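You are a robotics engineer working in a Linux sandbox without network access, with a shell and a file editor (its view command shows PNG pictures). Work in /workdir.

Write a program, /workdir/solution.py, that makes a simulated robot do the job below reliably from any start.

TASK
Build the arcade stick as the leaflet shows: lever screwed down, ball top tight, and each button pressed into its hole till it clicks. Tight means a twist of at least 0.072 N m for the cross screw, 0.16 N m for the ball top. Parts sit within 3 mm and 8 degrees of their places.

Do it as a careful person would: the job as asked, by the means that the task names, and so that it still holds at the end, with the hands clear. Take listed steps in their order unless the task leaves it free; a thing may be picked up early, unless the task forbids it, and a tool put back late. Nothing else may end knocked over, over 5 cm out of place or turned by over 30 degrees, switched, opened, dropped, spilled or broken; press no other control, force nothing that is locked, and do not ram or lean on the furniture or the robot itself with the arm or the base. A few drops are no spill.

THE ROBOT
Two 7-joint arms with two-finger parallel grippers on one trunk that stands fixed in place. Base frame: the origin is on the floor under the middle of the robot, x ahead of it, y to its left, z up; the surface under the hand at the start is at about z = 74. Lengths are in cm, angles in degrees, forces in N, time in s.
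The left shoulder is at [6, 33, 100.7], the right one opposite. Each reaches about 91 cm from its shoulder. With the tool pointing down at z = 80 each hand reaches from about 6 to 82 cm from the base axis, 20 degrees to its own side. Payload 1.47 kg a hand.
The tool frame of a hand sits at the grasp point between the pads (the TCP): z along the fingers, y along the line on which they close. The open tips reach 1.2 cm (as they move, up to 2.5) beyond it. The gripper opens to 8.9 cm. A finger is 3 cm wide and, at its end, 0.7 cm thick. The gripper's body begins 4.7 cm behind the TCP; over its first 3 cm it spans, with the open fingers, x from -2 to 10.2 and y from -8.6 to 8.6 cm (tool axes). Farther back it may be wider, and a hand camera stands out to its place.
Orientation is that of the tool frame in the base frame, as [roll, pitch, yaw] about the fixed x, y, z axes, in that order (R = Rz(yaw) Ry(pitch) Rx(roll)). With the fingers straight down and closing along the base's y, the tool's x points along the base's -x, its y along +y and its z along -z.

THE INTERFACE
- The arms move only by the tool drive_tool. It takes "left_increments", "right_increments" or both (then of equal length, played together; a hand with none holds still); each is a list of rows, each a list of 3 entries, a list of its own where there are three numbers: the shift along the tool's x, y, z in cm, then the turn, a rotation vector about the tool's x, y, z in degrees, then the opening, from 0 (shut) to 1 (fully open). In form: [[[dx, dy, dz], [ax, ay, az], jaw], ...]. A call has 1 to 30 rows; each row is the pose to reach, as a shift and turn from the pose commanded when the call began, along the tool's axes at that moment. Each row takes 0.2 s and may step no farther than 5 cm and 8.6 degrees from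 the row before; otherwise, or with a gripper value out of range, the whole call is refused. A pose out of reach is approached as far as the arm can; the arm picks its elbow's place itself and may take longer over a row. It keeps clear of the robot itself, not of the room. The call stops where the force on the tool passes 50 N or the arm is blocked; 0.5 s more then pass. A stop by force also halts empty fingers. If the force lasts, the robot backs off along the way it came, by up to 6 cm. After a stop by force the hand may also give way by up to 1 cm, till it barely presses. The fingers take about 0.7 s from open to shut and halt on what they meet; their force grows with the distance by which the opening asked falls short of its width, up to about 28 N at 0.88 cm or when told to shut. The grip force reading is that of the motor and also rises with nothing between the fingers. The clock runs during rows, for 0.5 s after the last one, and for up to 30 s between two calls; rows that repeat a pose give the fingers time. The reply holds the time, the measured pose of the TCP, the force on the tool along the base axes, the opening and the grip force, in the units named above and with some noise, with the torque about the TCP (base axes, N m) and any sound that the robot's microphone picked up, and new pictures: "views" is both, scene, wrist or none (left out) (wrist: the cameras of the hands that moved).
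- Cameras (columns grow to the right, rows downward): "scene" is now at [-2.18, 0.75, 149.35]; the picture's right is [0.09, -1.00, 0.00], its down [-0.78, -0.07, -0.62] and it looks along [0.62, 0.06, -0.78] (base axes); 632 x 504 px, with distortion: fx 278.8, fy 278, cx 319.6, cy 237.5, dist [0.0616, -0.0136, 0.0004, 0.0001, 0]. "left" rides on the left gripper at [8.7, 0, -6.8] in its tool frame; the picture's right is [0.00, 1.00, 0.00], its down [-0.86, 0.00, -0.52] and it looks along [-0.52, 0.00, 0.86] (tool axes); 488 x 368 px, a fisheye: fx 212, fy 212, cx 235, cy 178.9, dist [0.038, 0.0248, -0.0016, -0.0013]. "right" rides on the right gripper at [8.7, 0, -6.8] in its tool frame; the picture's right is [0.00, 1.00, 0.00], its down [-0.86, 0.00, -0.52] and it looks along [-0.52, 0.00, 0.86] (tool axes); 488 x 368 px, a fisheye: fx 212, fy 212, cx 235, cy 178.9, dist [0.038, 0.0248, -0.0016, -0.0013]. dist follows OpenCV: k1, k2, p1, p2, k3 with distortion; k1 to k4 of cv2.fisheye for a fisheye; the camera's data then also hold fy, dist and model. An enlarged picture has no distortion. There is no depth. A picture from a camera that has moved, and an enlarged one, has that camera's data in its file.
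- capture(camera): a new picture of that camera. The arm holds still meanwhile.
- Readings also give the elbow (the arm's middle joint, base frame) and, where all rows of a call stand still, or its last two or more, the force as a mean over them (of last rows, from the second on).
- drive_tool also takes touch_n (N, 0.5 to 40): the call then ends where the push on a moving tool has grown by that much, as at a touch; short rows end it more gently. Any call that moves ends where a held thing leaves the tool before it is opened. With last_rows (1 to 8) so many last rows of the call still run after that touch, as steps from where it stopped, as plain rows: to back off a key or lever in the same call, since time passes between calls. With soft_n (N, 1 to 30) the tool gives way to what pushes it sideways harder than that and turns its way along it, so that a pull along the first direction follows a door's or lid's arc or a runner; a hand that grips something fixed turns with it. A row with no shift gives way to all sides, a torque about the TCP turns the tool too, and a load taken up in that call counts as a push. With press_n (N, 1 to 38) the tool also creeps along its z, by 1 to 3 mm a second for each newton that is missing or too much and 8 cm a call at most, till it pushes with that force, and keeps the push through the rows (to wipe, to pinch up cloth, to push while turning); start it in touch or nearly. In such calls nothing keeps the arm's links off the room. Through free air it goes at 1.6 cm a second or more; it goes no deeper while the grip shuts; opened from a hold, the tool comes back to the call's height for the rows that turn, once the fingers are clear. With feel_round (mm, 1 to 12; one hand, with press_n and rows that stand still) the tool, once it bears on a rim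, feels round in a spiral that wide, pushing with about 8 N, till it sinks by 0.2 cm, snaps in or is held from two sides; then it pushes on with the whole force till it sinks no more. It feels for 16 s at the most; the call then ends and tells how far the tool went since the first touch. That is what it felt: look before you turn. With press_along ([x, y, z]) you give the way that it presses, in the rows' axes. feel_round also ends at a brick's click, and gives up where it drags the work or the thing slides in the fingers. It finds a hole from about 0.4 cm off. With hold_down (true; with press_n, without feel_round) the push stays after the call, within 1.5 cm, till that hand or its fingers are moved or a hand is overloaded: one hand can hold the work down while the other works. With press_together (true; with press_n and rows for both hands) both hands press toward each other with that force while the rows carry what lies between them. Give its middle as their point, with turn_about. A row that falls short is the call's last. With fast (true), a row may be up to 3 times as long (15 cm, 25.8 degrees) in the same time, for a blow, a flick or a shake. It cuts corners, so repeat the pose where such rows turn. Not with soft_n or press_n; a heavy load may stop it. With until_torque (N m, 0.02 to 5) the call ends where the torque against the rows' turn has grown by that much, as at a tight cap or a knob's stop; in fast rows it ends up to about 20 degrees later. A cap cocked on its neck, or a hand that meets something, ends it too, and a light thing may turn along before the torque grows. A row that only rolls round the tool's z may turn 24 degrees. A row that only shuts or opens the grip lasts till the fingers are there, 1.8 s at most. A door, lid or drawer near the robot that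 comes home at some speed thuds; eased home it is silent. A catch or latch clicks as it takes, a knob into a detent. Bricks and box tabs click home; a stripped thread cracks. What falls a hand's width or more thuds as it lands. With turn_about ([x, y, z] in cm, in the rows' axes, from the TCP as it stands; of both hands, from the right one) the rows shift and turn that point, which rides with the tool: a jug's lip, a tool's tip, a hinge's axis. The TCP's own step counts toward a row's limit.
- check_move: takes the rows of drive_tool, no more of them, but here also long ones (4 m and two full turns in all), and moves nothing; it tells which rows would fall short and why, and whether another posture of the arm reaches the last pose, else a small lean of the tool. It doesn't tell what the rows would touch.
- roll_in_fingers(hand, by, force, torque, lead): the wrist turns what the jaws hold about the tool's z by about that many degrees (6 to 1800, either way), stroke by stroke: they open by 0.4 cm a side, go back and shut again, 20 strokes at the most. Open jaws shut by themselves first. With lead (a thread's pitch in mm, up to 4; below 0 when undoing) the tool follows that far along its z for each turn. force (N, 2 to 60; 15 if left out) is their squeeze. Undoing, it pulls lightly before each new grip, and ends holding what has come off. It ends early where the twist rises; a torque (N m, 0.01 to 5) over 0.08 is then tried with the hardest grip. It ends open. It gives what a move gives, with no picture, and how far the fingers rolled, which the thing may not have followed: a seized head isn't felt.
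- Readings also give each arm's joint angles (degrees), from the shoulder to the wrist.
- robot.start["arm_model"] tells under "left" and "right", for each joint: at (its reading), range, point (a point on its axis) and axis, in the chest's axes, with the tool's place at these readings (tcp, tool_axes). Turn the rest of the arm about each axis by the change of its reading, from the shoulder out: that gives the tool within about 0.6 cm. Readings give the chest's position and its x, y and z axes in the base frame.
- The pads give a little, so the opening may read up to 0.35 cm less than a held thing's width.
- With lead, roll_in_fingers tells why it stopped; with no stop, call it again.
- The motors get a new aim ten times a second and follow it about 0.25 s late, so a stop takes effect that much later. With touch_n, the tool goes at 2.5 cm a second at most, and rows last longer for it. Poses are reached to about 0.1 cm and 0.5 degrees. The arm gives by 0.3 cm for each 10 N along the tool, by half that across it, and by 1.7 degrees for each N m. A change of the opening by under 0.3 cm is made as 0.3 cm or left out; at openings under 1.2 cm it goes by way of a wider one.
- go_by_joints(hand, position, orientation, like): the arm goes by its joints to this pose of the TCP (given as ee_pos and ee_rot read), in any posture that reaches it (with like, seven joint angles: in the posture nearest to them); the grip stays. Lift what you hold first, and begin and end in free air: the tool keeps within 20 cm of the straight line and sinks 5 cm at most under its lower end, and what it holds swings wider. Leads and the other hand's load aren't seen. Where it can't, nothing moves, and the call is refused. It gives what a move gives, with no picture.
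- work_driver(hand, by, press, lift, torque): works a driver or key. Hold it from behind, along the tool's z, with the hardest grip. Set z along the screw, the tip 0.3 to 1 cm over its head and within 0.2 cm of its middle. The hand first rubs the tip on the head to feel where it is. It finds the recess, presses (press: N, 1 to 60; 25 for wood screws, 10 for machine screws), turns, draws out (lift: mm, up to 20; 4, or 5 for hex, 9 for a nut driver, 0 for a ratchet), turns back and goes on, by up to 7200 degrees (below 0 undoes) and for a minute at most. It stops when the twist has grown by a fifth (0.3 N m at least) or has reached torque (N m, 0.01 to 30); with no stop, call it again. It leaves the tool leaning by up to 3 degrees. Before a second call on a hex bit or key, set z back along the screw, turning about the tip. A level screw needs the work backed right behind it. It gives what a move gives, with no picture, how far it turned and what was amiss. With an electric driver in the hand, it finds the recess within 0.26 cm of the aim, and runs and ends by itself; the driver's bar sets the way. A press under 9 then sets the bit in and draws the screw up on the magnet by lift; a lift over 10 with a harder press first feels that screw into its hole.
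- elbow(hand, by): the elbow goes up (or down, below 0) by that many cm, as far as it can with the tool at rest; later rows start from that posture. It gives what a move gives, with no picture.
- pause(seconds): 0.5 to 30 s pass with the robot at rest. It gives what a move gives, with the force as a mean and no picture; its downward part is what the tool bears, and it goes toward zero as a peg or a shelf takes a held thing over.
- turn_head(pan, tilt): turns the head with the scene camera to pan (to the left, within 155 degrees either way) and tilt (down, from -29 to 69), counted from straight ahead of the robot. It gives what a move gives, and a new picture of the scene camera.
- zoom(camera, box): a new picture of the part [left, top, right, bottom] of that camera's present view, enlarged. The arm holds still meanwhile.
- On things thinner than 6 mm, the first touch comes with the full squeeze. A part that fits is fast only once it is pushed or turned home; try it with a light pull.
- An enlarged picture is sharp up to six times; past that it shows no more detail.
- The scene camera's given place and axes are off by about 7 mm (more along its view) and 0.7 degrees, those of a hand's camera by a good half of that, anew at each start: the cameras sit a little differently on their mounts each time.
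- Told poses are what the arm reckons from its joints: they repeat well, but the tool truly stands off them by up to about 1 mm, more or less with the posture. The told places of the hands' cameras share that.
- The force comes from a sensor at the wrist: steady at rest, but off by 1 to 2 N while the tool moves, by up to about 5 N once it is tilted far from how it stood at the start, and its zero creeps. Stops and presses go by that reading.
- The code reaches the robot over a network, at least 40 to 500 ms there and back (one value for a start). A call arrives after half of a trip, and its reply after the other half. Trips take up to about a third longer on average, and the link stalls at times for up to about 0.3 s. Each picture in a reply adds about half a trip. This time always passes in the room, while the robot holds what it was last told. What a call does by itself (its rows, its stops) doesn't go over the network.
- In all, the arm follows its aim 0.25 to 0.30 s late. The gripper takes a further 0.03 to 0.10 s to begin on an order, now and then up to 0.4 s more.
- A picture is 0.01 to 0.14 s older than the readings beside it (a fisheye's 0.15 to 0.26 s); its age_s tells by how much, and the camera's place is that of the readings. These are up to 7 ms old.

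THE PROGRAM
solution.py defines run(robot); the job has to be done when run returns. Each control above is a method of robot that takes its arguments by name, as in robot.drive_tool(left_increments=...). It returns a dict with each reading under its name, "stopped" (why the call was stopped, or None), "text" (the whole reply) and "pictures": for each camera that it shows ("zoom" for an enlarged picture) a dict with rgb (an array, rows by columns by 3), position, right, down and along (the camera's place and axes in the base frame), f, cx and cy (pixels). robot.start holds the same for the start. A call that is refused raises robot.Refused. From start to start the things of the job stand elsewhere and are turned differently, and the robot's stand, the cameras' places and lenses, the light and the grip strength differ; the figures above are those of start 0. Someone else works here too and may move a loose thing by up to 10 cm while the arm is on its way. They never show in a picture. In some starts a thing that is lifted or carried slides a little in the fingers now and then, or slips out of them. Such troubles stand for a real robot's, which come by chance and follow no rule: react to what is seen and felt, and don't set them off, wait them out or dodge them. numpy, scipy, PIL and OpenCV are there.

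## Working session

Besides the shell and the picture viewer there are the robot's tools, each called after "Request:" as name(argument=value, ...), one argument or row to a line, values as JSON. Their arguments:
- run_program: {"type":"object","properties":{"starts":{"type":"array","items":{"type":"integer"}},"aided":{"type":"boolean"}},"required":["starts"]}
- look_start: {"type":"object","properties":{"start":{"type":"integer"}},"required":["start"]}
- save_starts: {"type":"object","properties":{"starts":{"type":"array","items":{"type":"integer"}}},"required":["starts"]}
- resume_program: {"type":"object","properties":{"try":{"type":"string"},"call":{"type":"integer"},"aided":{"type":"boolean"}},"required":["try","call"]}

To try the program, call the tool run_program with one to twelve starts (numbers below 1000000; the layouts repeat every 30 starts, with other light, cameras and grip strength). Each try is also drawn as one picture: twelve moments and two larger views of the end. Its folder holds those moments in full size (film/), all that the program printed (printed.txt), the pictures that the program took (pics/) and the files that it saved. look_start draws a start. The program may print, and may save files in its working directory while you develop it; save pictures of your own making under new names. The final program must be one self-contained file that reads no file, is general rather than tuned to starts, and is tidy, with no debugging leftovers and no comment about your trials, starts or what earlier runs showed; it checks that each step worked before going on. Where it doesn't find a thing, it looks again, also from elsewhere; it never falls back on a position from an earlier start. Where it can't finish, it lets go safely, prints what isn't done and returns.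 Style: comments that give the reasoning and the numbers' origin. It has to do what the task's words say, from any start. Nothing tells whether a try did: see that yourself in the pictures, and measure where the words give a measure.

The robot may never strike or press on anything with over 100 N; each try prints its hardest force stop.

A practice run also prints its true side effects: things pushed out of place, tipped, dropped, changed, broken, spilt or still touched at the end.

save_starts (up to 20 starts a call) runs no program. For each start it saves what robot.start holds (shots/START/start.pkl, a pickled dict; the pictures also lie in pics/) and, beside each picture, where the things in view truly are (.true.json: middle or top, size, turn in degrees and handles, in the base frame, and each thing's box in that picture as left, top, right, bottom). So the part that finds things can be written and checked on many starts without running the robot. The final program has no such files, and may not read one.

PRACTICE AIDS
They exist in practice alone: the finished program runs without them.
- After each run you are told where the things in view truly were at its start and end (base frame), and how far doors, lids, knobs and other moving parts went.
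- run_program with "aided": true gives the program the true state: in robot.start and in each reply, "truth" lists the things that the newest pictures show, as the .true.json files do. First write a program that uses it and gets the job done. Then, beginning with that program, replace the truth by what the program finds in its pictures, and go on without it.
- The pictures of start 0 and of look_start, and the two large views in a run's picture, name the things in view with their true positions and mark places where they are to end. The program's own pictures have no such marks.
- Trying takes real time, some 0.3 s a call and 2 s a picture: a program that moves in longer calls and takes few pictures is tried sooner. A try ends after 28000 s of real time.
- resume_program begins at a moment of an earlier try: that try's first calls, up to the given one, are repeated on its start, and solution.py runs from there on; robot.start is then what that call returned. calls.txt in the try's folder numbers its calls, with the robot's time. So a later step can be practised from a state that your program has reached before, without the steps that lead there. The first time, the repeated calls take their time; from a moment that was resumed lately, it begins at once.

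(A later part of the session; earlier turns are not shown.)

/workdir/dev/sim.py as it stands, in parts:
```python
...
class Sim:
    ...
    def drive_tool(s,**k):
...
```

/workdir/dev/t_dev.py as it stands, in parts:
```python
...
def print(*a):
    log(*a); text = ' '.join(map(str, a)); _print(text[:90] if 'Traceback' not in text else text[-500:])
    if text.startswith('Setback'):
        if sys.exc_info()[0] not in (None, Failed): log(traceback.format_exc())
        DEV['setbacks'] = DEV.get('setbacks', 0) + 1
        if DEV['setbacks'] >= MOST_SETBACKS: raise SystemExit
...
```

Request:
run_program(
  starts=[400,401,402,403,404,405,406,407,408,409,410,411],
  aided=false,
)

```text
start 400: the program ran to its end; ended at 1490 s after 834 calls; force stops 0; side effects: none; picture: runs/063_start400/film.png
truly, at the start (base frame, cm): arcade stick case middle [52.9, -5.6, 76.6], turned -109.0 degrees; joystick lever middle [53.6, 21.2, 77.7], turned 152.0 degrees; dust washer middle [75.9, 22.0, 76.9], turned -78.0 degrees; ball top middle [74.5, 34.7, 75.6], turned 37.0 degrees; pink push button middle [37.9, -32.7, 75.6], turned -60.0 degrees; white push button middle [48.0, -30.5, 75.6], turned 48.0 degrees; green push button middle [67.2, -35.1, 75.6], turned -30.0 degrees; blue push button middle [64.3, -26.3, 75.6], turned 92.0 degrees; red push button middle [57.1, -42.9, 75.6], turned 107.0 degrees; grey push button middle [72.8, -26.9, 75.6], turned -121.0 degrees; orange push button middle [58.9, -50.6, 75.6], turned -6.0 degrees; yellow push button middle [54.1, -27.6, 75.6], turned 17.0 degrees; electric cross screwdriver middle [51.4, 34.7, 89.9], turned -105.0 degrees; way bar (green end pushed in: it drives in; red: o middle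 [50.9, 34.8, 84.8], slid to 0.5 (shut -0.5, open 0.5); electric cross screwdriver shaft middle [51.4, 34.7, 79.5], turned to -0.0 degrees (shut 0.0, open 360.0); tool block middle [51.5, 34.6, 77.5], turned -105.0 degrees
truly, at the end (base frame, cm): arcade stick case middle [52.7, -5.3, 76.6], turned -109.0 degrees; joystick lever middle [55.4, 2.4, 79.9], turned 71.0 degrees; dust washer middle [55.4, 2.4, 80.0], turned -79.0 degrees; ball top middle [55.4, 2.4, 84.3], turned 126.0 degrees; pink push button middle [46.9, -13.4, 78.4], turned -25.0 degrees; white push button middle [57.8, -10.2, 78.4], turned 71.0 degrees; green push button middle [51.0, -15.2, 78.4], turned 27.0 degrees; blue push button middle [48.5, -5.1, 78.4], turned 73.0 degrees; red push button middle [52.5, -7.1, 78.4], turned 144.0 degrees; grey push button middle [56.3, -14.4, 78.4], turned -63.0 degrees; orange push button middle [48.3, -9.5, 78.4], turned 35.0 degrees; yellow push button middle [52.3, -11.3, 78.4], turned 88.0 degrees; electric cross screwdriver middle [51.6, 34.4, 89.9], turned -105.0 degrees; way bar (green end pushed in: it drives in; red: o middle [51.0, 34.6, 84.9], slid to 0.5 (shut -0.5, open 0.5); electric cross screwdriver shaft middle [51.4, 34.6, 79.5], turned to -4642.4 degrees (shut 0.0, open 360.0); tool block middle [51.4, 34.7, 77.5], turned -105.0 degrees
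truly, parts that move: way bar (green end pushed in: it drives in; red: o slides from -5 (shut) to 5 (open) mm: 5 at the start, 5 to 5 on the way, 5 at the end; electric cross screwdriver shaft turns from 0 (shut) to 360 (open) degrees: -0 at the start, -4642.4 to -0 on the way, -4642.4 at the end
Setback: the first screw is not where it was.
The arcade stick is built.

start 401: the program ran to its end; ended at 1796 s after 1064 calls; force stops 0; side effects: none; picture: runs/063_start401/film.png
truly, at the start (base frame, cm): arcade stick case middle [71.5, 3.2, 76.6], turned 89.0 degrees; joystick lever middle [56.2, 3.2, 77.7], turned -169.0 degrees; dust washer middle [68.9, 33.5, 76.9], turned -67.0 degrees; cross screw middle [68.3, 44.2, 74.4], turned -123.0 degrees; cross screw middle [48.4, 12.7, 74.3], turned 139.0 degrees; ball top middle [78.8, 42.4, 75.7], turned -23.0 degrees; pink push button middle [65.8, -18.9, 75.6], turned -169.0 degrees; white push button middle [52.6, -33.6, 75.6], turned 16.0 degrees; green push button middle [64.9, -30.5, 75.6], turned -149.0 degrees; blue push button middle [49.6, -14.6, 75.6], turned 70.0 degrees; red push button middle [78.5, -20.0, 75.6], turned 175.0 degrees; grey push button middle [68.0, -40.1, 75.6], turned -154.0 degrees; orange push button middle [55.5, -15.1, 75.6], turned -124.0 degrees; yellow push button middle [51.5, -22.6, 75.6], turned 122.0 degrees; electric cross screwdriver middle [54.5, 32.4, 89.9], turned -61.0 degrees; way bar (green end pushed in: it drives in; red: o middle [54.1, 32.2, 84.8], slid to 0.5 (shut -0.5, open 0.5)
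truly, at the end (base frame, cm): arcade stick case middle [58.1, 5.5, 76.6], turned 74.0 degrees; joystick lever middle [55.8, -2.3, 79.9], turned 74.0 degrees; dust washer middle [55.8, -2.3, 80.0], turned -80.0 degrees; cross screw middle [59.1, -3.2, 79.0], turned 47.0 degrees; cross screw middle [52.6, -1.3, 79.0], turned -59.0 degrees; ball top middle [55.8, -2.3, 84.3], turned -70.0 degrees; pink push button middle [63.5, 14.0, 78.4], turned -160.0 degrees; white push button middle [52.8, 10.1, 78.4], turned 54.0 degrees; green push button middle [59.4, 15.6, 78.4], turned -107.0 degrees; blue push button middle [62.3, 5.6, 78.4], turned 56.0 degrees; red push button middle [58.3, 7.3, 78.4], turned -158.0 degrees; grey push button middle [54.1, 14.5, 78.4], turned -109.0 degrees; orange push button middle [62.3, 9.9, 78.4], turned -141.0 degrees; yellow push button middle [58.2, 11.5, 78.4], turned 165.0 degrees; electric cross screwdriver middle [54.7, 32.5, 89.9], turned -61.0 degrees; way bar (green end pushed in: it drives in; red: o middle [54.2, 32.2, 84.9], slid to 0.5 (shut -0.5, open 0.5)
truly, parts that move: way bar (green end pushed in: it drives in; red: o slides from -5 (shut) to 5 (open) mm: 5 at the start, 5 to 5 on the way, 5 at the end; electric cross screwdriver shaft turns from 0 (shut) to 360 (open) degrees: -0 at the start, -4723.9 to -0 on the way, -4723.9 at the end
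Setback: the first screw has slipped out of the fingers.
Setback: the lever has slipped out of the fingers.
The arcade stick is built.

start 402: the program ran to its end; ended at 1226 s after 719 calls; force stops 0; side effects: none; picture: runs/063_start402/film.png
truly, at the start (base frame, cm): arcade stick case middle [62.5, -2.0, 76.6], turned -90.0 degrees; joystick lever middle [46.3, 18.8, 77.7], turned 116.0 degrees; dust washer middle [73.0, 25.5, 76.9], turned -94.0 degrees; ball top middle [69.1, 39.5, 75.7], turned -13.0 degrees; pink push button middle [46.9, -23.1, 75.6], turned -132.0 degrees; white push button middle [53.7, -38.2, 75.6], turned 47.0 degrees; green push button middle [73.6, -45.3, 75.6], turned -120.0 degrees; blue push button middle [69.0, -29.2, 75.6], turned -179.0 degrees; red push button middle [79.8, -22.4, 75.6], turned 118.0 degrees; grey push button middle [62.1, -30.6, 75.6], turned -119.0 degrees; orange push button middle [45.2, -6.4, 75.6], turned 18.0 degrees; yellow push button middle [53.1, -21.0, 75.6], turned 159.0 degrees; electric cross screwdriver middle [49.5, 33.2, 89.9], turned -83.0 degrees; way bar (green end pushed in: it drives in; red: o middle [49.0, 33.2, 84.8], slid to 0.5 (shut -0.5, open 0.5); electric cross screwdriver shaft middle [49.6, 33.2, 79.5], turned to -0.0 degrees (shut 0.0, open 360.0); tool block middle [49.6, 33.2, 77.5], turned -83.0 degrees
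truly, at the end (base frame, cm): arcade stick case middle [60.4, -1.4, 76.6], turned -88.0 degrees; joystick lever middle [60.2, 6.7, 79.9], turned 93.0 degrees; dust washer middle [60.2, 6.7, 80.0], turned -74.0 degrees; cross screw middle [63.6, 6.8, 79.0], turned 17.0 degrees; ball top middle [60.2, 6.7, 84.3], turned -38.0 degrees; pink push button middle [58.0, -11.1, 78.4], turned -126.0 degrees; white push button middle [66.9, -4.1, 78.4], turned 77.0 degrees; green push button middle [62.4, -11.3, 78.4], turned -162.0 degrees; blue push button middle [56.4, -2.8, 78.4], turned -175.0 degrees; red push button middle [60.9, -3.2, 78.4], turned 127.0 degrees; grey push button middle [67.1, -8.6, 78.4], turned -40.0 degrees; orange push button middle [57.8, -6.9, 78.4], turned 8.0 degrees; yellow push button middle [62.2, -7.1, 78.4], turned 131.0 degrees; electric cross screwdriver middle [49.8, 33.4, 89.9], turned -83.0 degrees; way bar (green end pushed in: it drives in; red: o middle [49.2, 33.3, 84.9], slid to 0.5 (shut -0.5, open 0.5); electric cross screwdriver shaft middle [49.6, 33.3, 79.5], turned to -4659.5 degrees (shut 0.0, open 360.0)
truly, parts that move: way bar (green end pushed in: it drives in; red: o slides from -5 (shut) to 5 (open) mm: 5 at the start, 5 to 5 on the way, 5 at the end; electric cross screwdriver shaft turns from 0 (shut) to 360 (open) degrees: -0 at the start, -4659.5 to -0 on the way, -4659.5 at the end
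The arcade stick is built.

start 403: the program ran to its end; ended at 1957 s after 994 calls; force stops 0; side effects: none; picture: runs/063_start403/film.png
truly, at the start (base frame, cm): arcade stick case middle [62.8, -1.9, 76.6], turned -90.0 degrees; joystick lever middle [41.9, 14.5, 77.7], turned 142.0 degrees; dust washer middle [70.7, 27.1, 76.9], turned -111.0 degrees; cross screw middle [49.0, 1.2, 74.3], turned 167.0 degrees; ball top middle [76.3, 38.5, 75.7], turned -71.0 degrees; pink push button middle [53.2, -24.1, 75.6], turned -97.0 degrees; white push button middle [62.4, -30.4, 75.6], turned -47.0 degrees; green push button middle [47.4, -8.6, 75.6], turned 92.0 degrees; blue push button middle [77.5, -26.3, 75.6], turned 31.0 degrees; red push button middle [42.0, -28.6, 75.6], turned 129.0 degrees; grey push button middle [69.4, -22.5, 75.6], turned 4.0 degrees; orange push button middle [43.5, -3.2, 75.6], turned -6.0 degrees; yellow push button middle [70.3, -38.6, 75.6], turned -32.0 degrees; electric cross screwdriver middle [53.5, 29.8, 89.9], turned -72.0 degrees; way bar (green end pushed in: it drives in; red: o middle [53.1, 29.7, 84.8], slid to 0.5 (shut -0.5, open 0.5); electric cross screwdriver shaft middle [53.6, 29.9, 79.5], turned to -0.0 degrees (shut 0.0, open 360.0)
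truly, at the end (base frame, cm): arcade stick case middle [60.6, -0.8, 76.6], turned -87.0 degrees; joystick lever middle [60.3, 7.3, 79.9], turned -87.0 degrees; dust washer middle [60.3, 7.3, 80.0], turned 174.0 degrees; cross screw middle [63.7, 7.4, 79.0], turned 55.0 degrees; ball top middle [60.3, 7.3, 84.3], turned -97.0 degrees; pink push button middle [58.2, -10.5, 78.4], turned -88.0 degrees; white push button middle [67.1, -3.5, 78.4], turned -13.0 degrees; green push button middle [62.6, -10.7, 78.4], turned 138.0 degrees; blue push button middle [56.7, -2.2, 78.4], turned 45.0 degrees; red push button middle [61.1, -2.6, 78.4], turned 162.0 degrees; grey push button middle [67.3, -8.0, 78.4], turned 66.0 degrees; orange push button middle [58.0, -6.4, 78.4], turned -18.0 degrees; yellow push button middle [62.5, -6.6, 78.4], turned -72.0 degrees; electric cross screwdriver middle [53.8, 29.9, 89.9], turned -72.0 degrees; way bar (green end pushed in: it drives in; red: o middle [53.2, 29.7, 84.9], slid to 0.5 (shut -0.5, open 0.5); electric cross screwdriver shaft middle [53.6, 29.9, 79.5], turned to -4669.1 degrees (shut 0.0, open 360.0)
truly, parts that move: way bar (green end pushed in: it drives in; red: o slides from -5 (shut) to 5 (open) mm: 5 at the start, 5 to 5 on the way, 5 at the end; electric cross screwdriver shaft turns from 0 (shut) to 360 (open) degrees: -0 at the start, -4669.1 to -0 on the way, -4669.1 at the end
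Setback: the green is not where it was.
Setback: the lever has slipped out of the fingers.
The arcade stick is built.

start 404: the program ran to its end; ended at 1418 s after 809 calls; force stops 0; side effects: none; picture: runs/063_start404/film.png
truly, at the start (base frame, cm): arcade stick case middle [63.3, 17.6, 76.6], turned -90.0 degrees; joystick lever middle [46.7, 16.6, 77.7], turned -173.0 degrees; dust washer middle [69.5, 48.5, 76.9], turned -84.0 degrees; ball top middle [76.9, 38.9, 75.7], turned -159.0 degrees; pink push button middle [57.8, -23.2, 75.6], turned -48.0 degrees; white push button middle [45.6, 7.9, 75.6], turned 172.0 degrees; green push button middle [60.8, -3.8, 75.6], turned -13.0 degrees; blue push button middle [73.0, -4.0, 75.6], turned -97.0 degrees; red push button middle [65.3, -12.4, 75.6], turned 166.0 degrees; grey push button middle [82.4, -5.1, 75.6], turned 119.0 degrees; orange push button middle [36.1, 4.3, 75.6], turned -17.0 degrees; yellow push button middle [47.0, -4.8, 75.6], turned -135.0 degrees; electric cross screwdriver middle [55.5, 40.2, 89.9], turned -80.0 degrees; way bar (green end pushed in: it drives in; red: o middle [55.1, 40.1, 84.8], slid to 0.5 (shut -0.5, open 0.5); electric cross screwdriver shaft middle [55.6, 40.2, 79.5], turned to -0.0 degrees (shut 0.0, open 360.0); tool block middle [55.6, 40.2, 77.5], turned -80.0 degrees
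truly, at the end (base frame, cm): arcade stick case middle [63.3, 17.6, 76.6], turned -90.0 degrees; joystick lever middle [63.4, 25.7, 79.9], turned 89.0 degrees; dust washer middle [63.4, 25.7, 80.0], turned -54.0 degrees; ball top middle [63.4, 25.7, 84.3], turned -109.0 degrees; pink push button middle [60.5, 8.0, 78.4], turned -19.0 degrees; white push button middle [69.7, 14.5, 78.4], turned -169.0 degrees; green push button middle [64.9, 7.5, 78.4], turned -43.0 degrees; blue push button middle [59.3, 16.4, 78.4], turned -81.0 degrees; red push button middle [63.7, 15.8, 78.4], turned 180.0 degrees; grey push button middle [69.7, 10.0, 78.4], turned 162.0 degrees; orange push button middle [60.5, 12.2, 78.4], turned -5.0 degrees; yellow push button middle [64.9, 11.7, 78.4], turned -136.0 degrees; electric cross screwdriver middle [55.7, 40.2, 89.9], turned -80.0 degrees; way bar (green end pushed in: it drives in; red: o middle [55.1, 40.1, 84.9], slid to 0.5 (shut -0.5, open 0.5); electric cross screwdriver shaft middle [55.5, 40.1, 79.5], turned to -4698.5 degrees (shut 0.0, open 360.0); tool block middle [55.5, 40.2, 77.5], turned -80.0 degrees
truly, parts that move: way bar (green end pushed in: it drives in; red: o slides from -5 (shut) to 5 (open) mm: 5 at the start, 5 to 5 on the way, 5 at the end; electric cross screwdriver shaft turns from 0 (shut) to 360 (open) degrees: -0 at the start, -4698.5 to -0 on the way, -4698.5 at the end
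Setback: the lever has slipped out of the fingers.
The arcade stick is built.

start 405: the program ran to its end; ended at 1508 s after 824 calls; force stops 0; side effects: none; picture: runs/063_start405/film.png
truly, at the start (base frame, cm): arcade stick case middle [69.2, -3.9, 76.6], turned 91.0 degrees; joystick lever middle [48.3, 10.8, 77.7], turned 94.0 degrees; dust washer middle [74.8, 26.7, 76.9], turned -94.0 degrees; ball top middle [74.8, 38.1, 75.6], turned 139.0 degrees; pink push button middle [45.5, -0.8, 75.6], turned -108.0 degrees; white push button middle [64.2, -30.5, 75.6], turned -67.0 degrees; green push button middle [73.9, -41.7, 75.6], turned 17.0 degrees; blue push button middle [49.9, -12.5, 75.6], turned 145.0 degrees; red push button middle [45.5, -46.0, 75.6], turned 65.0 degrees; grey push button middle [37.7, -21.7, 75.6], turned -153.0 degrees; orange push button middle [55.0, 2.3, 75.6], turned -115.0 degrees; yellow push button middle [39.5, -27.4, 75.6], turned -38.0 degrees; electric cross screwdriver middle [54.2, 31.5, 89.9], turned -108.0 degrees; way bar (green end pushed in: it drives in; red: o middle [53.8, 31.7, 84.8], slid to 0.5 (shut -0.5, open 0.5); electric cross screwdriver shaft middle [54.3, 31.5, 79.5], turned to -0.0 degrees (shut 0.0, open 360.0); tool block middle [54.3, 31.5, 77.5], turned -108.0 degrees
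truly, at the end (base frame, cm): arcade stick case middle [53.7, -0.3, 76.6], turned 75.0 degrees; joystick lever middle [51.5, -8.1, 79.9], turned 75.0 degrees; dust washer middle [51.6, -8.0, 80.0], turned -89.0 degrees; cross screw middle [54.8, -8.9, 79.0], turned 0.0 degrees; ball top middle [51.5, -8.1, 84.3], turned 127.0 degrees; pink push button middle [58.8, 8.3, 78.4], turned -15.0 degrees; white push button middle [48.2, 4.2, 78.4], turned -30.0 degrees; green push button middle [54.6, 9.8, 78.4], turned 63.0 degrees; blue push button middle [57.8, -0.1, 78.4], turned 177.0 degrees; red push button middle [53.7, 1.6, 78.4], turned 112.0 degrees; grey push button middle [49.4, 8.6, 78.4], turned -140.0 degrees; orange push button middle [57.7, 4.3, 78.4], turned -142.0 degrees; yellow push button middle [53.6, 5.7, 78.4], turned 14.0 degrees; electric cross screwdriver middle [54.4, 31.5, 89.9], turned -108.0 degrees; way bar (green end pushed in: it drives in; red: o middle [53.9, 31.7, 84.9], slid to 0.5 (shut -0.5, open 0.5); electric cross screwdriver shaft middle [54.3, 31.6, 79.5], turned to -4663.2 degrees (shut 0.0, open 360.0)
truly, parts that move: way bar (green end pushed in: it drives in; red: o slides from -5 (shut) to 5 (open) mm: 5 at the start, 5 to 5 on the way, 5 at the end; electric cross screwdriver shaft turns from 0 (shut) to 360 (open) degrees: -0 at the start, -4663.2 to -0 on the way, -4663.2 at the end
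The arcade stick is built.

start 406: the program ran to its end; ended at 1610 s after 922 calls; force stops 0; side effects: none; picture: runs/063_start406/film.png
truly, at the start (base frame, cm): arcade stick case middle [62.5, -2.0, 76.6], turned -90.0 degrees; joystick lever middle [55.4, 19.1, 77.7], turned -178.0 degrees; dust washer middle [81.9, 23.8, 76.9], turned -53.0 degrees; ball top middle [72.7, 39.1, 75.7], turned 21.0 degrees; pink push button middle [62.0, -24.6, 75.6], turned -2.0 degrees; white push button middle [66.4, -34.4, 75.6], turned 131.0 degrees; green push button middle [42.8, 0.1, 75.6], turned -41.0 degrees; blue push button middle [46.6, 10.5, 75.6], turned 169.0 degrees; red push button middle [75.5, -31.2, 75.6], turned -147.0 degrees; grey push button middle [42.3, -18.9, 75.6], turned -45.0 degrees; orange push button middle [76.7, 4.0, 75.6], turned -12.0 degrees; yellow push button middle [46.7, -33.0, 75.6], turned 73.0 degrees; electric cross screwdriver middle [56.8, 35.9, 89.9], turned -117.0 degrees; way bar (green end pushed in: it drives in; red: o middle [56.4, 36.1, 84.8], slid to 0.5 (shut -0.5, open 0.5); electric cross screwdriver shaft middle [56.9, 35.8, 79.5], turned to -0.0 degrees (shut 0.0, open 360.0); tool block middle [56.9, 35.8, 77.5], turned -117.0 degrees
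truly, at the end (base frame, cm): arcade stick case middle [59.7, -1.3, 76.6], turned -87.0 degrees; joystick lever middle [59.2, 6.8, 79.9], turned -87.0 degrees; dust washer middle [59.2, 6.8, 80.0], turned -72.0 degrees; cross screw middle [62.7, 7.0, 79.0], turned 51.0 degrees; ball top middle [59.2, 6.8, 84.3], turned -2.0 degrees; pink push button middle [57.5, -11.1, 78.4], turned 15.0 degrees; white push button middle [66.2, -3.9, 78.4], turned 169.0 degrees; green push button middle [61.9, -11.2, 78.4], turned -4.0 degrees; blue push button middle [55.7, -2.8, 78.4], turned 99.0 degrees; red push button middle [60.2, -3.1, 78.4], turned -82.0 degrees; grey push button middle [66.5, -8.4, 78.4], turned 26.0 degrees; orange push button middle [57.2, -6.9, 78.4], turned 3.0 degrees; yellow push button middle [61.6, -7.0, 78.4], turned 32.0 degrees; electric cross screwdriver middle [56.9, 36.0, 89.9], turned -117.0 degrees; way bar (green end pushed in: it drives in; red: o middle [56.3, 36.2, 84.9], slid to 0.5 (shut -0.5, open 0.5); electric cross screwdriver shaft middle [56.6, 35.9, 79.5], turned to -4804.5 degrees (shut 0.0, open 360.0)
truly, parts that move: way bar (green end pushed in: it drives in; red: o slides from -5 (shut) to 5 (open) mm: 5 at the start, 5 to 5 on the way, 5 at the end; electric cross screwdriver shaft turns from 0 (shut) to 360 (open) degrees: -0 at the start, -4804.5 to -0 on the way, -4804.5 at the end
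Setback: the grey button did not click.
Setback: the grey button did not click.
The arcade stick is built.

start 407: the program ran to its end; ended at 1499 s after 898 calls; force stops 0; side effects: none; picture: runs/063_start407/film.png
truly, at the start (base frame, cm): arcade stick case middle [67.5, 13.0, 76.6], turned -90.0 degrees; joystick lever middle [50.9, 24.9, 77.7], turned 64.0 degrees; dust washer middle [75.0, 40.9, 76.9], turned -90.0 degrees; cross screw middle [55.5, 39.2, 74.3], turned 149.0 degrees; ball top middle [81.5, 44.5, 75.7], turned -99.0 degrees; pink push button middle [52.1, -8.8, 75.6], turned -73.0 degrees; white push button middle [53.6, -26.6, 75.6], turned 180.0 degrees; green push button middle [49.7, -2.6, 75.6], turned 158.0 degrees; blue push button middle [66.8, -26.2, 75.6], turned -164.0 degrees; red push button middle [69.4, -19.4, 75.6], turned 130.0 degrees; grey push button middle [81.6, 0.5, 75.6], turned 46.0 degrees; orange push button middle [76.2, -17.3, 75.6], turned -34.0 degrees; yellow push button middle [60.3, -7.0, 75.6], turned 85.0 degrees; electric cross screwdriver middle [65.3, 38.0, 89.9], turned -116.0 degrees; way bar (green end pushed in: it drives in; red: o middle [64.9, 38.2, 84.8], slid to 0.5 (shut -0.5, open 0.5)
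truly, at the end (base frame, cm): arcade stick case middle [62.7, 13.6, 76.6], turned -85.0 degrees; joystick lever middle [62.1, 21.7, 79.9], turned 96.0 degrees; dust washer middle [62.1, 21.7, 80.0], turned -69.0 degrees; ball top middle [62.1, 21.7, 84.3], turned 6.0 degrees; pink push button middle [60.9, 3.8, 78.4], turned -52.0 degrees; white push button middle [69.4, 11.2, 78.4], turned -146.0 degrees; green push button middle [65.3, 3.8, 78.4], turned 172.0 degrees; blue push button middle [58.9, 12.1, 78.4], turned -160.0 degrees; red push button middle [63.3, 11.9, 78.4], turned 152.0 degrees; grey push button middle [69.8, 6.8, 78.4], turned -24.0 degrees; orange push button middle [60.5, 8.0, 78.4], turned 4.0 degrees; yellow push button middle [64.9, 8.0, 78.4], turned 77.0 degrees; electric cross screwdriver middle [65.6, 37.8, 89.9], turned -116.0 degrees
truly, parts that move: way bar (green end pushed in: it drives in; red: o slides from -5 (shut) to 5 (open) mm: 5 at the start, 5 to 5 on the way, 5 at the end; electric cross screwdriver shaft turns from 0 (shut) to 360 (open) degrees: -0 at the start, -4701.9 to -0 on the way, -4701.9 at the end
Setback: the pink is not where it was.
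The arcade stick is built.

start 408: the program ran to its end; ended at 2123 s after 1084 calls; force stops 0; side effects: none; picture: runs/063_start408/film.png
truly, at the start (base frame, cm): arcade stick case middle [61.5, 9.2, 76.6], turned -88.0 degrees; joystick lever middle [42.4, 12.3, 77.7], turned 5.0 degrees; dust washer middle [67.5, 38.2, 76.9], turned -83.0 degrees; cross screw middle [52.2, 28.1, 74.3], turned -78.0 degrees; ball top middle [76.1, 40.5, 75.7], turned -164.0 degrees; pink push button middle [72.3, -17.9, 75.6], turned 82.0 degrees; white push button middle [55.0, -14.0, 75.6], turned -80.0 degrees; green push button middle [55.4, -33.7, 75.6], turned -33.0 degrees; blue push button middle [60.9, -10.6, 75.6], turned 75.0 degrees; red push button middle [71.7, -28.4, 75.6], turned 121.0 degrees; grey push button middle [59.3, -21.3, 75.6], turned 9.0 degrees; orange push button middle [79.2, -22.9, 75.6], turned 66.0 degrees; yellow push button middle [75.0, -0.3, 75.6], turned 99.0 degrees; electric cross screwdriver middle [44.1, 36.0, 89.9], turned -63.0 degrees; way bar (green end pushed in: it drives in; red: o middle [43.7, 35.7, 84.8], slid to 0.5 (shut -0.5, open 0.5); electric cross screwdriver shaft middle [44.1, 36.0, 79.5], turned to -0.0 degrees (shut 0.0, open 360.0)
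truly, at the end (base frame, cm): arcade stick case middle [60.1, 9.8, 76.6], turned -86.0 degrees; joystick lever middle [59.5, 17.8, 79.9], turned 94.0 degrees; dust washer middle [59.5, 17.8, 80.0], turned -62.0 degrees; ball top middle [59.5, 17.8, 84.3], turned -112.0 degrees; pink push button middle [57.9, 0.0, 78.4], turned 126.0 degrees; white push button middle [66.6, 7.2, 78.4], turned -61.0 degrees; green push button middle [62.3, -0.1, 78.4], turned 47.0 degrees; blue push button middle [56.1, 8.3, 78.4], turned 107.0 degrees; red push button middle [60.6, 8.0, 78.4], turned 160.0 degrees; grey push button middle [67.0, 2.7, 78.4], turned 75.0 degrees; orange push button middle [57.6, 4.2, 78.4], turned 99.0 degrees; yellow push button middle [62.0, 4.1, 78.4], turned 86.0 degrees; electric cross screwdriver middle [44.4, 36.0, 89.9], turned -63.0 degrees; way bar (green end pushed in: it drives in; red: o middle [43.8, 35.8, 84.9], slid to 0.5 (shut -0.5, open 0.5); electric cross screwdriver shaft middle [44.1, 35.9, 79.5], turned to -4663.0 degrees (shut 0.0, open 360.0); tool block middle [44.1, 36.0, 77.5], turned -63.0 degrees
truly, parts that move: way bar (green end pushed in: it drives in; red: o slides from -5 (shut) to 5 (open) mm: 5 at the start, 5 to 5 on the way, 5 at the end; electric cross screwdriver shaft turns from 0 (shut) to 360 (open) degrees: -0 at the start, -4663 to -0 on the way, -4663 at the end
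Setback: the first screw has slipped out of the fingers.
Setback: the ball is not where it was.
The arcade stick is built.

start 409: the program ran to its end; ended at 1278 s after 682 calls; force stops 0; side effects: none; picture: runs/063_start409/film.png
truly, at the start (base frame, cm): arcade stick case middle [52.3, 1.4, 76.6], turned -4.0 degrees; joystick lever middle [47.5, 23.2, 77.7], turned -131.0 degrees; dust washer middle [73.4, 23.7, 76.9], turned -93.0 degrees; ball top middle [58.3, 24.0, 75.7], turned -116.0 degrees; pink push button middle [42.1, -24.4, 75.6], turned 55.0 degrees; white push button middle [48.6, -21.2, 75.6], turned 164.0 degrees; green push button middle [57.3, -24.6, 75.6], turned -113.0 degrees; blue push button middle [61.4, -13.2, 75.6], turned 32.0 degrees; red push button middle [65.2, -21.3, 75.6], turned 89.0 degrees; grey push button middle [61.5, -30.5, 75.6], turned -75.0 degrees; orange push button middle [78.5, -32.6, 75.6], turned -156.0 degrees; yellow push button middle [68.1, -15.3, 75.6], turned 45.0 degrees; electric cross screwdriver middle [58.4, 35.0, 89.9], turned -99.0 degrees; way bar (green end pushed in: it drives in; red: o middle [58.0, 35.1, 84.8], slid to 0.5 (shut -0.5, open 0.5); electric cross screwdriver shaft middle [58.5, 35.0, 79.5], turned to -0.0 degrees (shut 0.0, open 360.0); tool block middle [58.5, 35.0, 77.5], turned -99.0 degrees
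truly, at the end (base frame, cm): arcade stick case middle [52.3, 1.5, 76.6], turned -4.0 degrees; joystick lever middle [44.1, 2.1, 79.9], turned 176.0 degrees; dust washer middle [44.1, 2.2, 80.0], turned -97.0 degrees; ball top middle [44.1, 2.1, 84.3], turned -82.0 degrees; pink push button middle [61.6, -2.0, 78.4], turned 78.0 degrees; white push button middle [55.7, 7.6, 78.4], turned -167.0 degrees; green push button middle [62.3, 2.4, 78.4], turned -102.0 degrees; blue push button middle [53.2, -2.6, 78.4], turned 116.0 degrees; red push button middle [54.1, 1.7, 78.4], turned 131.0 degrees; grey push button middle [60.2, 7.3, 78.4], turned -50.0 degrees; orange push button middle [57.4, -1.7, 78.4], turned -98.0 degrees; yellow push button middle [58.2, 2.7, 78.4], turned 68.0 degrees; electric cross screwdriver middle [58.8, 34.8, 89.9], turned -99.0 degrees; way bar (green end pushed in: it drives in; red: o middle [58.1, 35.0, 84.9], slid to 0.5 (shut -0.5, open 0.5); electric cross screwdriver shaft middle [58.5, 35.0, 79.5], turned to -4656.4 degrees (shut 0.0, open 360.0); tool block middle [58.5, 35.0, 77.5], turned -99.0 degrees
truly, parts that move: way bar (green end pushed in: it drives in; red: o slides from -5 (shut) to 5 (open) mm: 5 at the start, 5 to 5 on the way, 5 at the end; electric cross screwdriver shaft turns from 0 (shut) to 360 (open) degrees: -0 at the start, -4656.4 to -0 on the way, -4656.4 at the end
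The arcade stick is built.

start 410: the program ran to its end; ended at 1361 s after 648 calls; force stops 0; side effects: none; picture: runs/063_start410/film.png
truly, at the start (base frame, cm): arcade stick case middle [50.1, 5.2, 76.6], turned 7.0 degrees; joystick lever middle [56.3, 20.9, 77.7], turned 89.0 degrees; dust washer middle [74.9, 32.6, 76.9], turned -81.0 degrees; ball top middle [71.2, 17.7, 75.7], turned 38.0 degrees; pink push button middle [70.3, -25.0, 75.6], turned 18.0 degrees; white push button middle [75.8, -16.9, 75.6], turned -176.0 degrees; green push button middle [49.5, -42.5, 75.6], turned -180.0 degrees; blue push button middle [47.8, -25.5, 75.6], turned -71.0 degrees; red push button middle [54.0, -30.0, 75.6], turned -132.0 degrees; grey push button middle [46.7, -33.0, 75.6], turned -163.0 degrees; orange push button middle [62.9, -12.0, 75.6], turned -136.0 degrees; yellow push button middle [68.1, -31.2, 75.6], turned 164.0 degrees; electric cross screwdriver middle [54.0, 32.5, 89.9], turned -65.0 degrees; way bar (green end pushed in: it drives in; red: o middle [53.5, 32.3, 84.8], slid to 0.5 (shut -0.5, open 0.5); electric cross screwdriver shaft middle [54.0, 32.5, 79.5], turned to -0.0 degrees (shut 0.0, open 360.0); tool block middle [54.1, 32.5, 77.5], turned -65.0 degrees
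truly, at the end (base frame, cm): arcade stick case middle [50.1, 5.2, 76.6], turned 7.0 degrees; joystick lever middle [42.0, 4.2, 79.9], turned 7.0 degrees; dust washer middle [42.0, 4.3, 80.0], turned -86.0 degrees; ball top middle [42.0, 4.2, 84.3], turned 20.0 degrees; pink push button middle [60.0, 3.6, 78.4], turned -21.0 degrees; white push button middle [52.2, 11.9, 78.4], turned 133.0 degrees; green push button middle [59.8, 8.0, 78.4], turned -127.0 degrees; blue push button middle [51.8, 1.4, 78.4], turned -2.0 degrees; red push button middle [51.8, 5.8, 78.4], turned -100.0 degrees; grey push button middle [56.7, 12.5, 78.4], turned -127.0 degrees; orange push button middle [55.8, 3.1, 78.4], turned -86.0 degrees; yellow push button middle [55.6, 7.5, 78.4], turned -146.0 degrees; electric cross screwdriver middle [54.1, 32.4, 89.9], turned -65.0 degrees; way bar (green end pushed in: it drives in; red: o middle [53.6, 32.2, 84.9], slid to 0.5 (shut -0.5, open 0.5); electric cross screwdriver shaft middle [53.9, 32.5, 79.5], turned to -4682.9 degrees (shut 0.0, open 360.0); tool block middle [53.9, 32.5, 77.5], turned -65.0 degrees
truly, parts that move: way bar (green end pushed in: it drives in; red: o slides from -5 (shut) to 5 (open) mm: 5 at the start, 5 to 5 on the way, 5 at the end; electric cross screwdriver shaft turns from 0 (shut) to 360 (open) degrees: -0 at the start, -4682.9 to -0 on the way, -4682.9 at the end
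The arcade stick is built.

start 411: the program ran to its end; ended at 1388 s after 732 calls; force stops 0; side effects: none; picture: runs/063_start411/film.png
truly, at the start (base frame, cm): arcade stick case middle [61.3, -1.7, 76.6], turned -88.0 degrees; joystick lever middle [82.1, 38.5, 77.7], turned -122.0 degrees; dust washer middle [70.1, 24.2, 76.9], turned -78.0 degrees; cross screw middle [50.7, 17.7, 74.3], turned -147.0 degrees; ball top middle [65.5, 34.7, 75.6], turned 81.0 degrees; pink push button middle [65.9, -22.5, 75.6], turned -178.0 degrees; white push button middle [45.1, -35.9, 75.6], turned 41.0 degrees; green push button middle [63.0, -35.2, 75.6], turned 26.0 degrees; blue push button middle [75.0, -9.2, 75.6], turned -71.0 degrees; red push button middle [52.0, -29.4, 75.6], turned -135.0 degrees; grey push button middle [73.3, -20.1, 75.6], turned -45.0 degrees; orange push button middle [46.0, -10.3, 75.6], turned -150.0 degrees; yellow push button middle [75.9, -1.4, 75.6], turned 5.0 degrees; electric cross screwdriver middle [56.3, 30.0, 89.9], turned -57.0 degrees; way bar (green end pushed in: it drives in; red: o middle [56.0, 29.8, 84.8], slid to 0.5 (shut -0.5, open 0.5); electric cross screwdriver shaft middle [56.4, 30.1, 79.5], turned to -0.0 degrees (shut 0.0, open 360.0)
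truly, at the end (base frame, cm): arcade stick case middle [60.9, -1.4, 76.6], turned -88.0 degrees; joystick lever middle [60.8, 6.7, 79.9], turned -88.0 degrees; dust washer middle [60.8, 6.7, 80.0], turned -92.0 degrees; cross screw middle [64.2, 6.8, 79.0], turned 16.0 degrees; ball top middle [60.8, 6.7, 84.3], turned -153.0 degrees; pink push button middle [58.4, -11.0, 78.4], turned -167.0 degrees; white push button middle [67.4, -4.2, 78.4], turned 76.0 degrees; green push button middle [62.8, -11.3, 78.4], turned 101.0 degrees; blue push button middle [57.0, -2.7, 78.4], turned -98.0 degrees; red push button middle [61.4, -3.1, 78.4], turned -104.0 degrees; grey push button middle [67.5, -8.7, 78.4], turned -23.0 degrees; orange push button middle [58.3, -6.8, 78.4], turned -160.0 degrees; yellow push button middle [62.7, -7.1, 78.4], turned 53.0 degrees; electric cross screwdriver middle [56.7, 30.2, 89.9], turned -56.0 degrees; way bar (green end pushed in: it drives in; red: o middle [56.1, 29.9, 84.9], slid to 0.5 (shut -0.5, open 0.5); electric cross screwdriver shaft middle [56.4, 30.1, 79.5], turned to -4612.5 degrees (shut 0.0, open 360.0)
truly, parts that move: way bar (green end pushed in: it drives in; red: o slides from -5 (shut) to 5 (open) mm: 5 at the start, 5 to 5 on the way, 5 at the end; electric cross screwdriver shaft turns from 0 (shut) to 360 (open) degrees: -0 at the start, -4612.5 to -0 on the way, -4612.5 at the end
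The arcade stick is built.
```

```bash
cd /workdir; cmp solution.py <(cat dev/p?_*.py) && echo "solution is the tidy build"; md5sum solution.py; ls runs/063_start406; ls runs/063_start406/film; ls runs/063_start406/pics | tail -6; grep -n -i -E "press_n|snap|click" runs/063_start406/calls.txt | cut -c1-260 | head -70; head -c 1200 runs/063_start406/calls.txt
```

```text
solution is the tidy build
ae8639bffa575f10879c3cbb2bf1d7f9  solution.py
calls.txt
film
film.png
pics
printed.txt
solution.py
00_0s.png
01_36s.png
02_94s.png
03_138s.png
04_229s.png
05_327s.png
06_507s.png
07_723s.png
08_967s.png
09_1130s.png
10_1390s.png
11_1610s.png
964_zoom.json
964_zoom.png
968_zoom.json
968_zoom.png
976_zoom.json
976_zoom.png
1 0.2 s check_move
2 7.0 s drive_tool
3 7.3 s check_move
4 14.1 s drive_tool
5 15.6 s go_by_joints
6 16.0 s zoom
7 16.4 s zoom
8 16.8 s zoom
9 17.2 s check_move
10 19.3 s drive_tool
11 20.5 s pause
12 20.9 s zoom
13 21.3 s check_move
14 24.6 s drive_tool
15 25.8 s pause
16 26.1 s zoom
17 26.5 s check_move
18 29.0 s drive_tool
19 30.3 s pause
20 30.5 s zoom
21 31.0 s check_move
22 34.2 s drive_tool
23 35.5 s pause
24 35.8 s zoom
25 36.2 s check_move
26 39.6 s drive_tool
27 40.9 s go_by_joints
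28 41.2 s check_move
29 43.1 s drive_tool
30 44.4 s pause
31 44.7 s zoom
32 45.2 s check_move
33 47.6 s drive_tool
34 48.8 s pause
35 49.2 s zoom
36 49.6 s check_move
37 52.1 s drive_tool
38 53.4 s pause
39 53.6 s zoom
40 54.0 s check_move
41 56.6 s drive_tool
42 58.0 s pause
43 58.3 s zoom
44 62.4 s check_move
45 65.9 s drive_tool
46 66.2 s check_move
47 73.2 s drive_tool
48 74.2 s drive_tool
49 75.5 s pause
50 75.8 s zoom
51 76.3 s check_move
52 79.9 s drive_tool
53 81.2 s pause
54 81.5 s zoom
55 82.0 s check_move
56 84.8 s drive_tool
57 86.1 s pause
58 86.3 s zoom
59 86.8 s check_move
60 88.7 s drive_tool
61 90.0 s pause
62 90.2 s zoom
63 90.7 s check_move
64 94.4 s drive_tool
65 95.7 s paus
```

View /workdir/runs/063_start406/film.png

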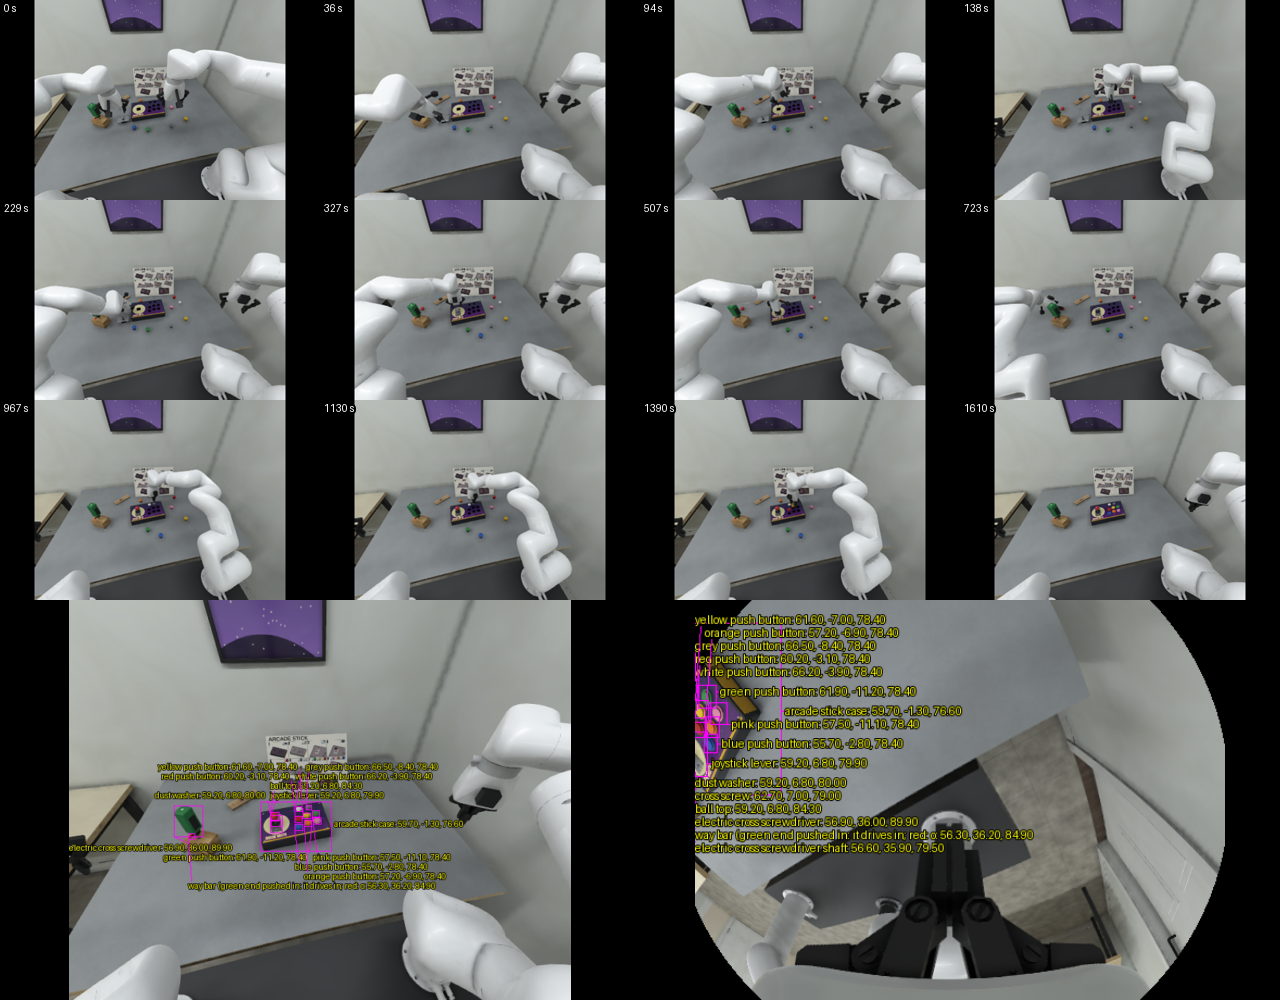

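```bash
cd /workdir; echo; python3 - <<'EOF'
L=[l.split() for l in open('runs/063_start406/calls.txt')]
prev=0; out=[]
for l in L:
    t=float(l[1]); out.append((int(l[0]),t,round(t-prev,1),l[3])); prev=t
# runs of drive_tool calls
i=0
while i<len(out):
    j=i
    while j<len(out) and out[j][3]=='drive_tool': j+=1
    if j-i>=5 and out[i][1]>800: print(out[i][0],out[j-1][0],out[i][1],[o[2] for o in out[i:j]])
    i=j+1
EOF
echo; grep -h -i -E "press|snap|click" runs/062_start33[0-3]/log.txt | cut -c1-200 | head -40; cat dev/dev.sh
```

```text
460 465 900.7 [1.5, 1.5, 3.0, 1.8, 1.6, 2.1]
469 476 914.4 [1.6, 3.8, 2.0, 2.1, 2.0, 2.0, 1.0, 1.3]
493 498 952.4 [1.6, 1.4, 3.0, 1.8, 1.6, 2.1]
502 511 967.1 [2.7, 3.9, 2.1, 2.0, 2.0, 2.0, 1.1, 1.0, 1.3, 2.5]
609 618 1126.9 [4.8, 3.6, 2.0, 2.1, 2.0, 2.0, 1.1, 1.0, 1.3, 2.4]
716 723 1286.8 [3.9, 3.6, 2.0, 2.0, 2.0, 2.0, 1.0, 1.4]
740 745 1325.0 [1.7, 1.5, 3.0, 1.8, 1.7, 2.0]
749 755 1338.6 [1.6, 3.6, 2.1, 2.0, 2.1, 2.0, 1.3]
784 789 1390.1 [1.6, 1.4, 3.0, 1.8, 1.7, 2.1]
793 798 1405.2 [2.9, 3.3, 2.0, 2.0, 2.1, 1.2]
815 820 1439.3 [1.5, 1.5, 3.0, 1.8, 1.7, 2.1]
824 829 1454.2 [2.7, 3.7, 2.1, 2.0, 2.2, 1.2]
846 851 1488.7 [1.4, 1.4, 2.8, 1.8, 1.6, 2.1]
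855 860 1502.2 [1.6, 3.7, 2.0, 2.1, 2.0, 1.2]
877 882 1536.5 [1.5, 1.4, 3.0, 1.8, 1.7, 2.0]
886 891 1550.5 [1.9, 3.8, 2.0, 2.0, 2.0, 1.2]
908 913 1583.7 [1.4, 1.5, 3.0, 1.8, 1.6, 2.1]

[348 643s] work_driver | the twist has grown | click 0.0 | []
[362 682s] work_driver | the twist has grown | click 0.0 | []
[467 953s] STEP press_button white (real 1037)
[473 964s] !! drive_tool None snap
[500 1007s] STEP press_button grey (real 1090)
[505 1017s] !! drive_tool None snap
[532 1059s] STEP press_button red (real 1139)
[538 1070s] !! drive_tool None snap
[575 1118s] STEP press_button yellow (real 1203)
[581 1131s] !! drive_tool None snap
[642 1202s] STEP press_button green (real 1298)
[647 1212s] !! drive_tool None snap
[672 1247s] STEP press_button blue (real 1344)
[678 1259s] !! drive_tool None snap
[809 1443s] STEP press_button orange (real 1538)
[816 1457s] !! drive_tool None snap
[879 1540s] STEP press_button pink (real 1642)
[884 1549s] !! drive_tool None snap
[273 515s] work_driver | the twist has grown | click 0.0 | []
[287 558s] work_driver | the twist has grown | click 0.0 | []
[392 856s] STEP press_button white (real 931)
[399 872s] !! drive_tool None snap
[424 910s] STEP press_button grey (real 985)
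[431 926s] !! drive_tool None snap
[456 965s] STEP press_button red (real 1038)
[462 978s] !! drive_tool None snap
[487 1018s] STEP press_button yellow (real 1088)
[493 1032s] !! drive_tool None snap
[530 1088s] STEP press_button green (real 1155)
[535 1099s] !! drive_tool None snap
[560 1138s] STEP press_button blue (real 1208)
[564 1148s] !! drive_tool None snap
[603 1213s] STEP press_button orange (real 1278)
[609 1226s] !! drive_tool None snap
[636 1277s] STEP press_button pink (real 1348)
[640 1285s] !! drive_tool None snap
[491 804s] work_driver | the twist has grown | click 0.0 | []
[505 845s] work_driver | the twist has grown | click 0.0 | []
[847 1502s] STEP press_button white (real 1538)
[853 1513s] !! drive_tool None snap
#!/bin/bash
# dev.sh [run_dir step [stop]] -> solution.py with instrumentation; prints the call to resume from
cd /workdir/dev; cat p?_*.py t_dev.py > /workdir/solution.py
if [ -n "$1" ]; then python3 - "$@" <<'P'
import sys,pickle,base64,glob
d=glob.glob(f'/workdir/runs/{sys.argv[1]}*')[0]; k=int(sys.argv[2]); b=open(f'{d}/s{k:02d}.pkl','rb').read()
open('/workdir/solution.py','a').write(f"import base64\nRESUME=({k},pickle.loads(base64.b64decode({base64.b64encode(b)!r})))\nSTOP_AT={sys.argv[3] if len(sys.argv)>3 else 99}\n")
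print(d,'call',pickle.loads(b)['calls'])
P
fi
[ -f extra.py ] && cat extra.py >> /workdir/solution.py
python3 undef.py /workdir/solution.py; echo built
```

```bash
cd /workdir; cp solution.py /workdir/dev/tested_063.py.txt; cat > solution.py <<'EOF'
def run(robot):
    def show(tag, r):
        print(tag, 'z', round(r['right_ee_pos'][2], 3), 'xy', [round(v, 2) for v in r['right_ee_pos'][:2]], 'F', r['right_force'], 'heard', r.get('heard'), 'stopped', r['stopped'])
    show('start', robot.start)
    for f in (15, 26, 33, 38):
        r = robot.drive_tool(right_increments=[[[0, 0, 0], [0, 0, 0], 0]] * 6, press_n=f)
        show(f'press {f}', r)
    print(r['text'])
    for k in range(6):
        if r.get('heard') or r['right_force'][2] > 45:
            break
        r = robot.drive_tool(right_increments=[[[0, 0, 0.12], [0, 0, 0], 0]])
        show(f'step {k}', r)
    r = robot.drive_tool(right_increments=[[[0, 0, -1.5], [0, 0, 0], 0], [[0, 0, -3], [0, 0, 0], 0]])
    show('up', r)
EOF
```

```text
(no output)
```

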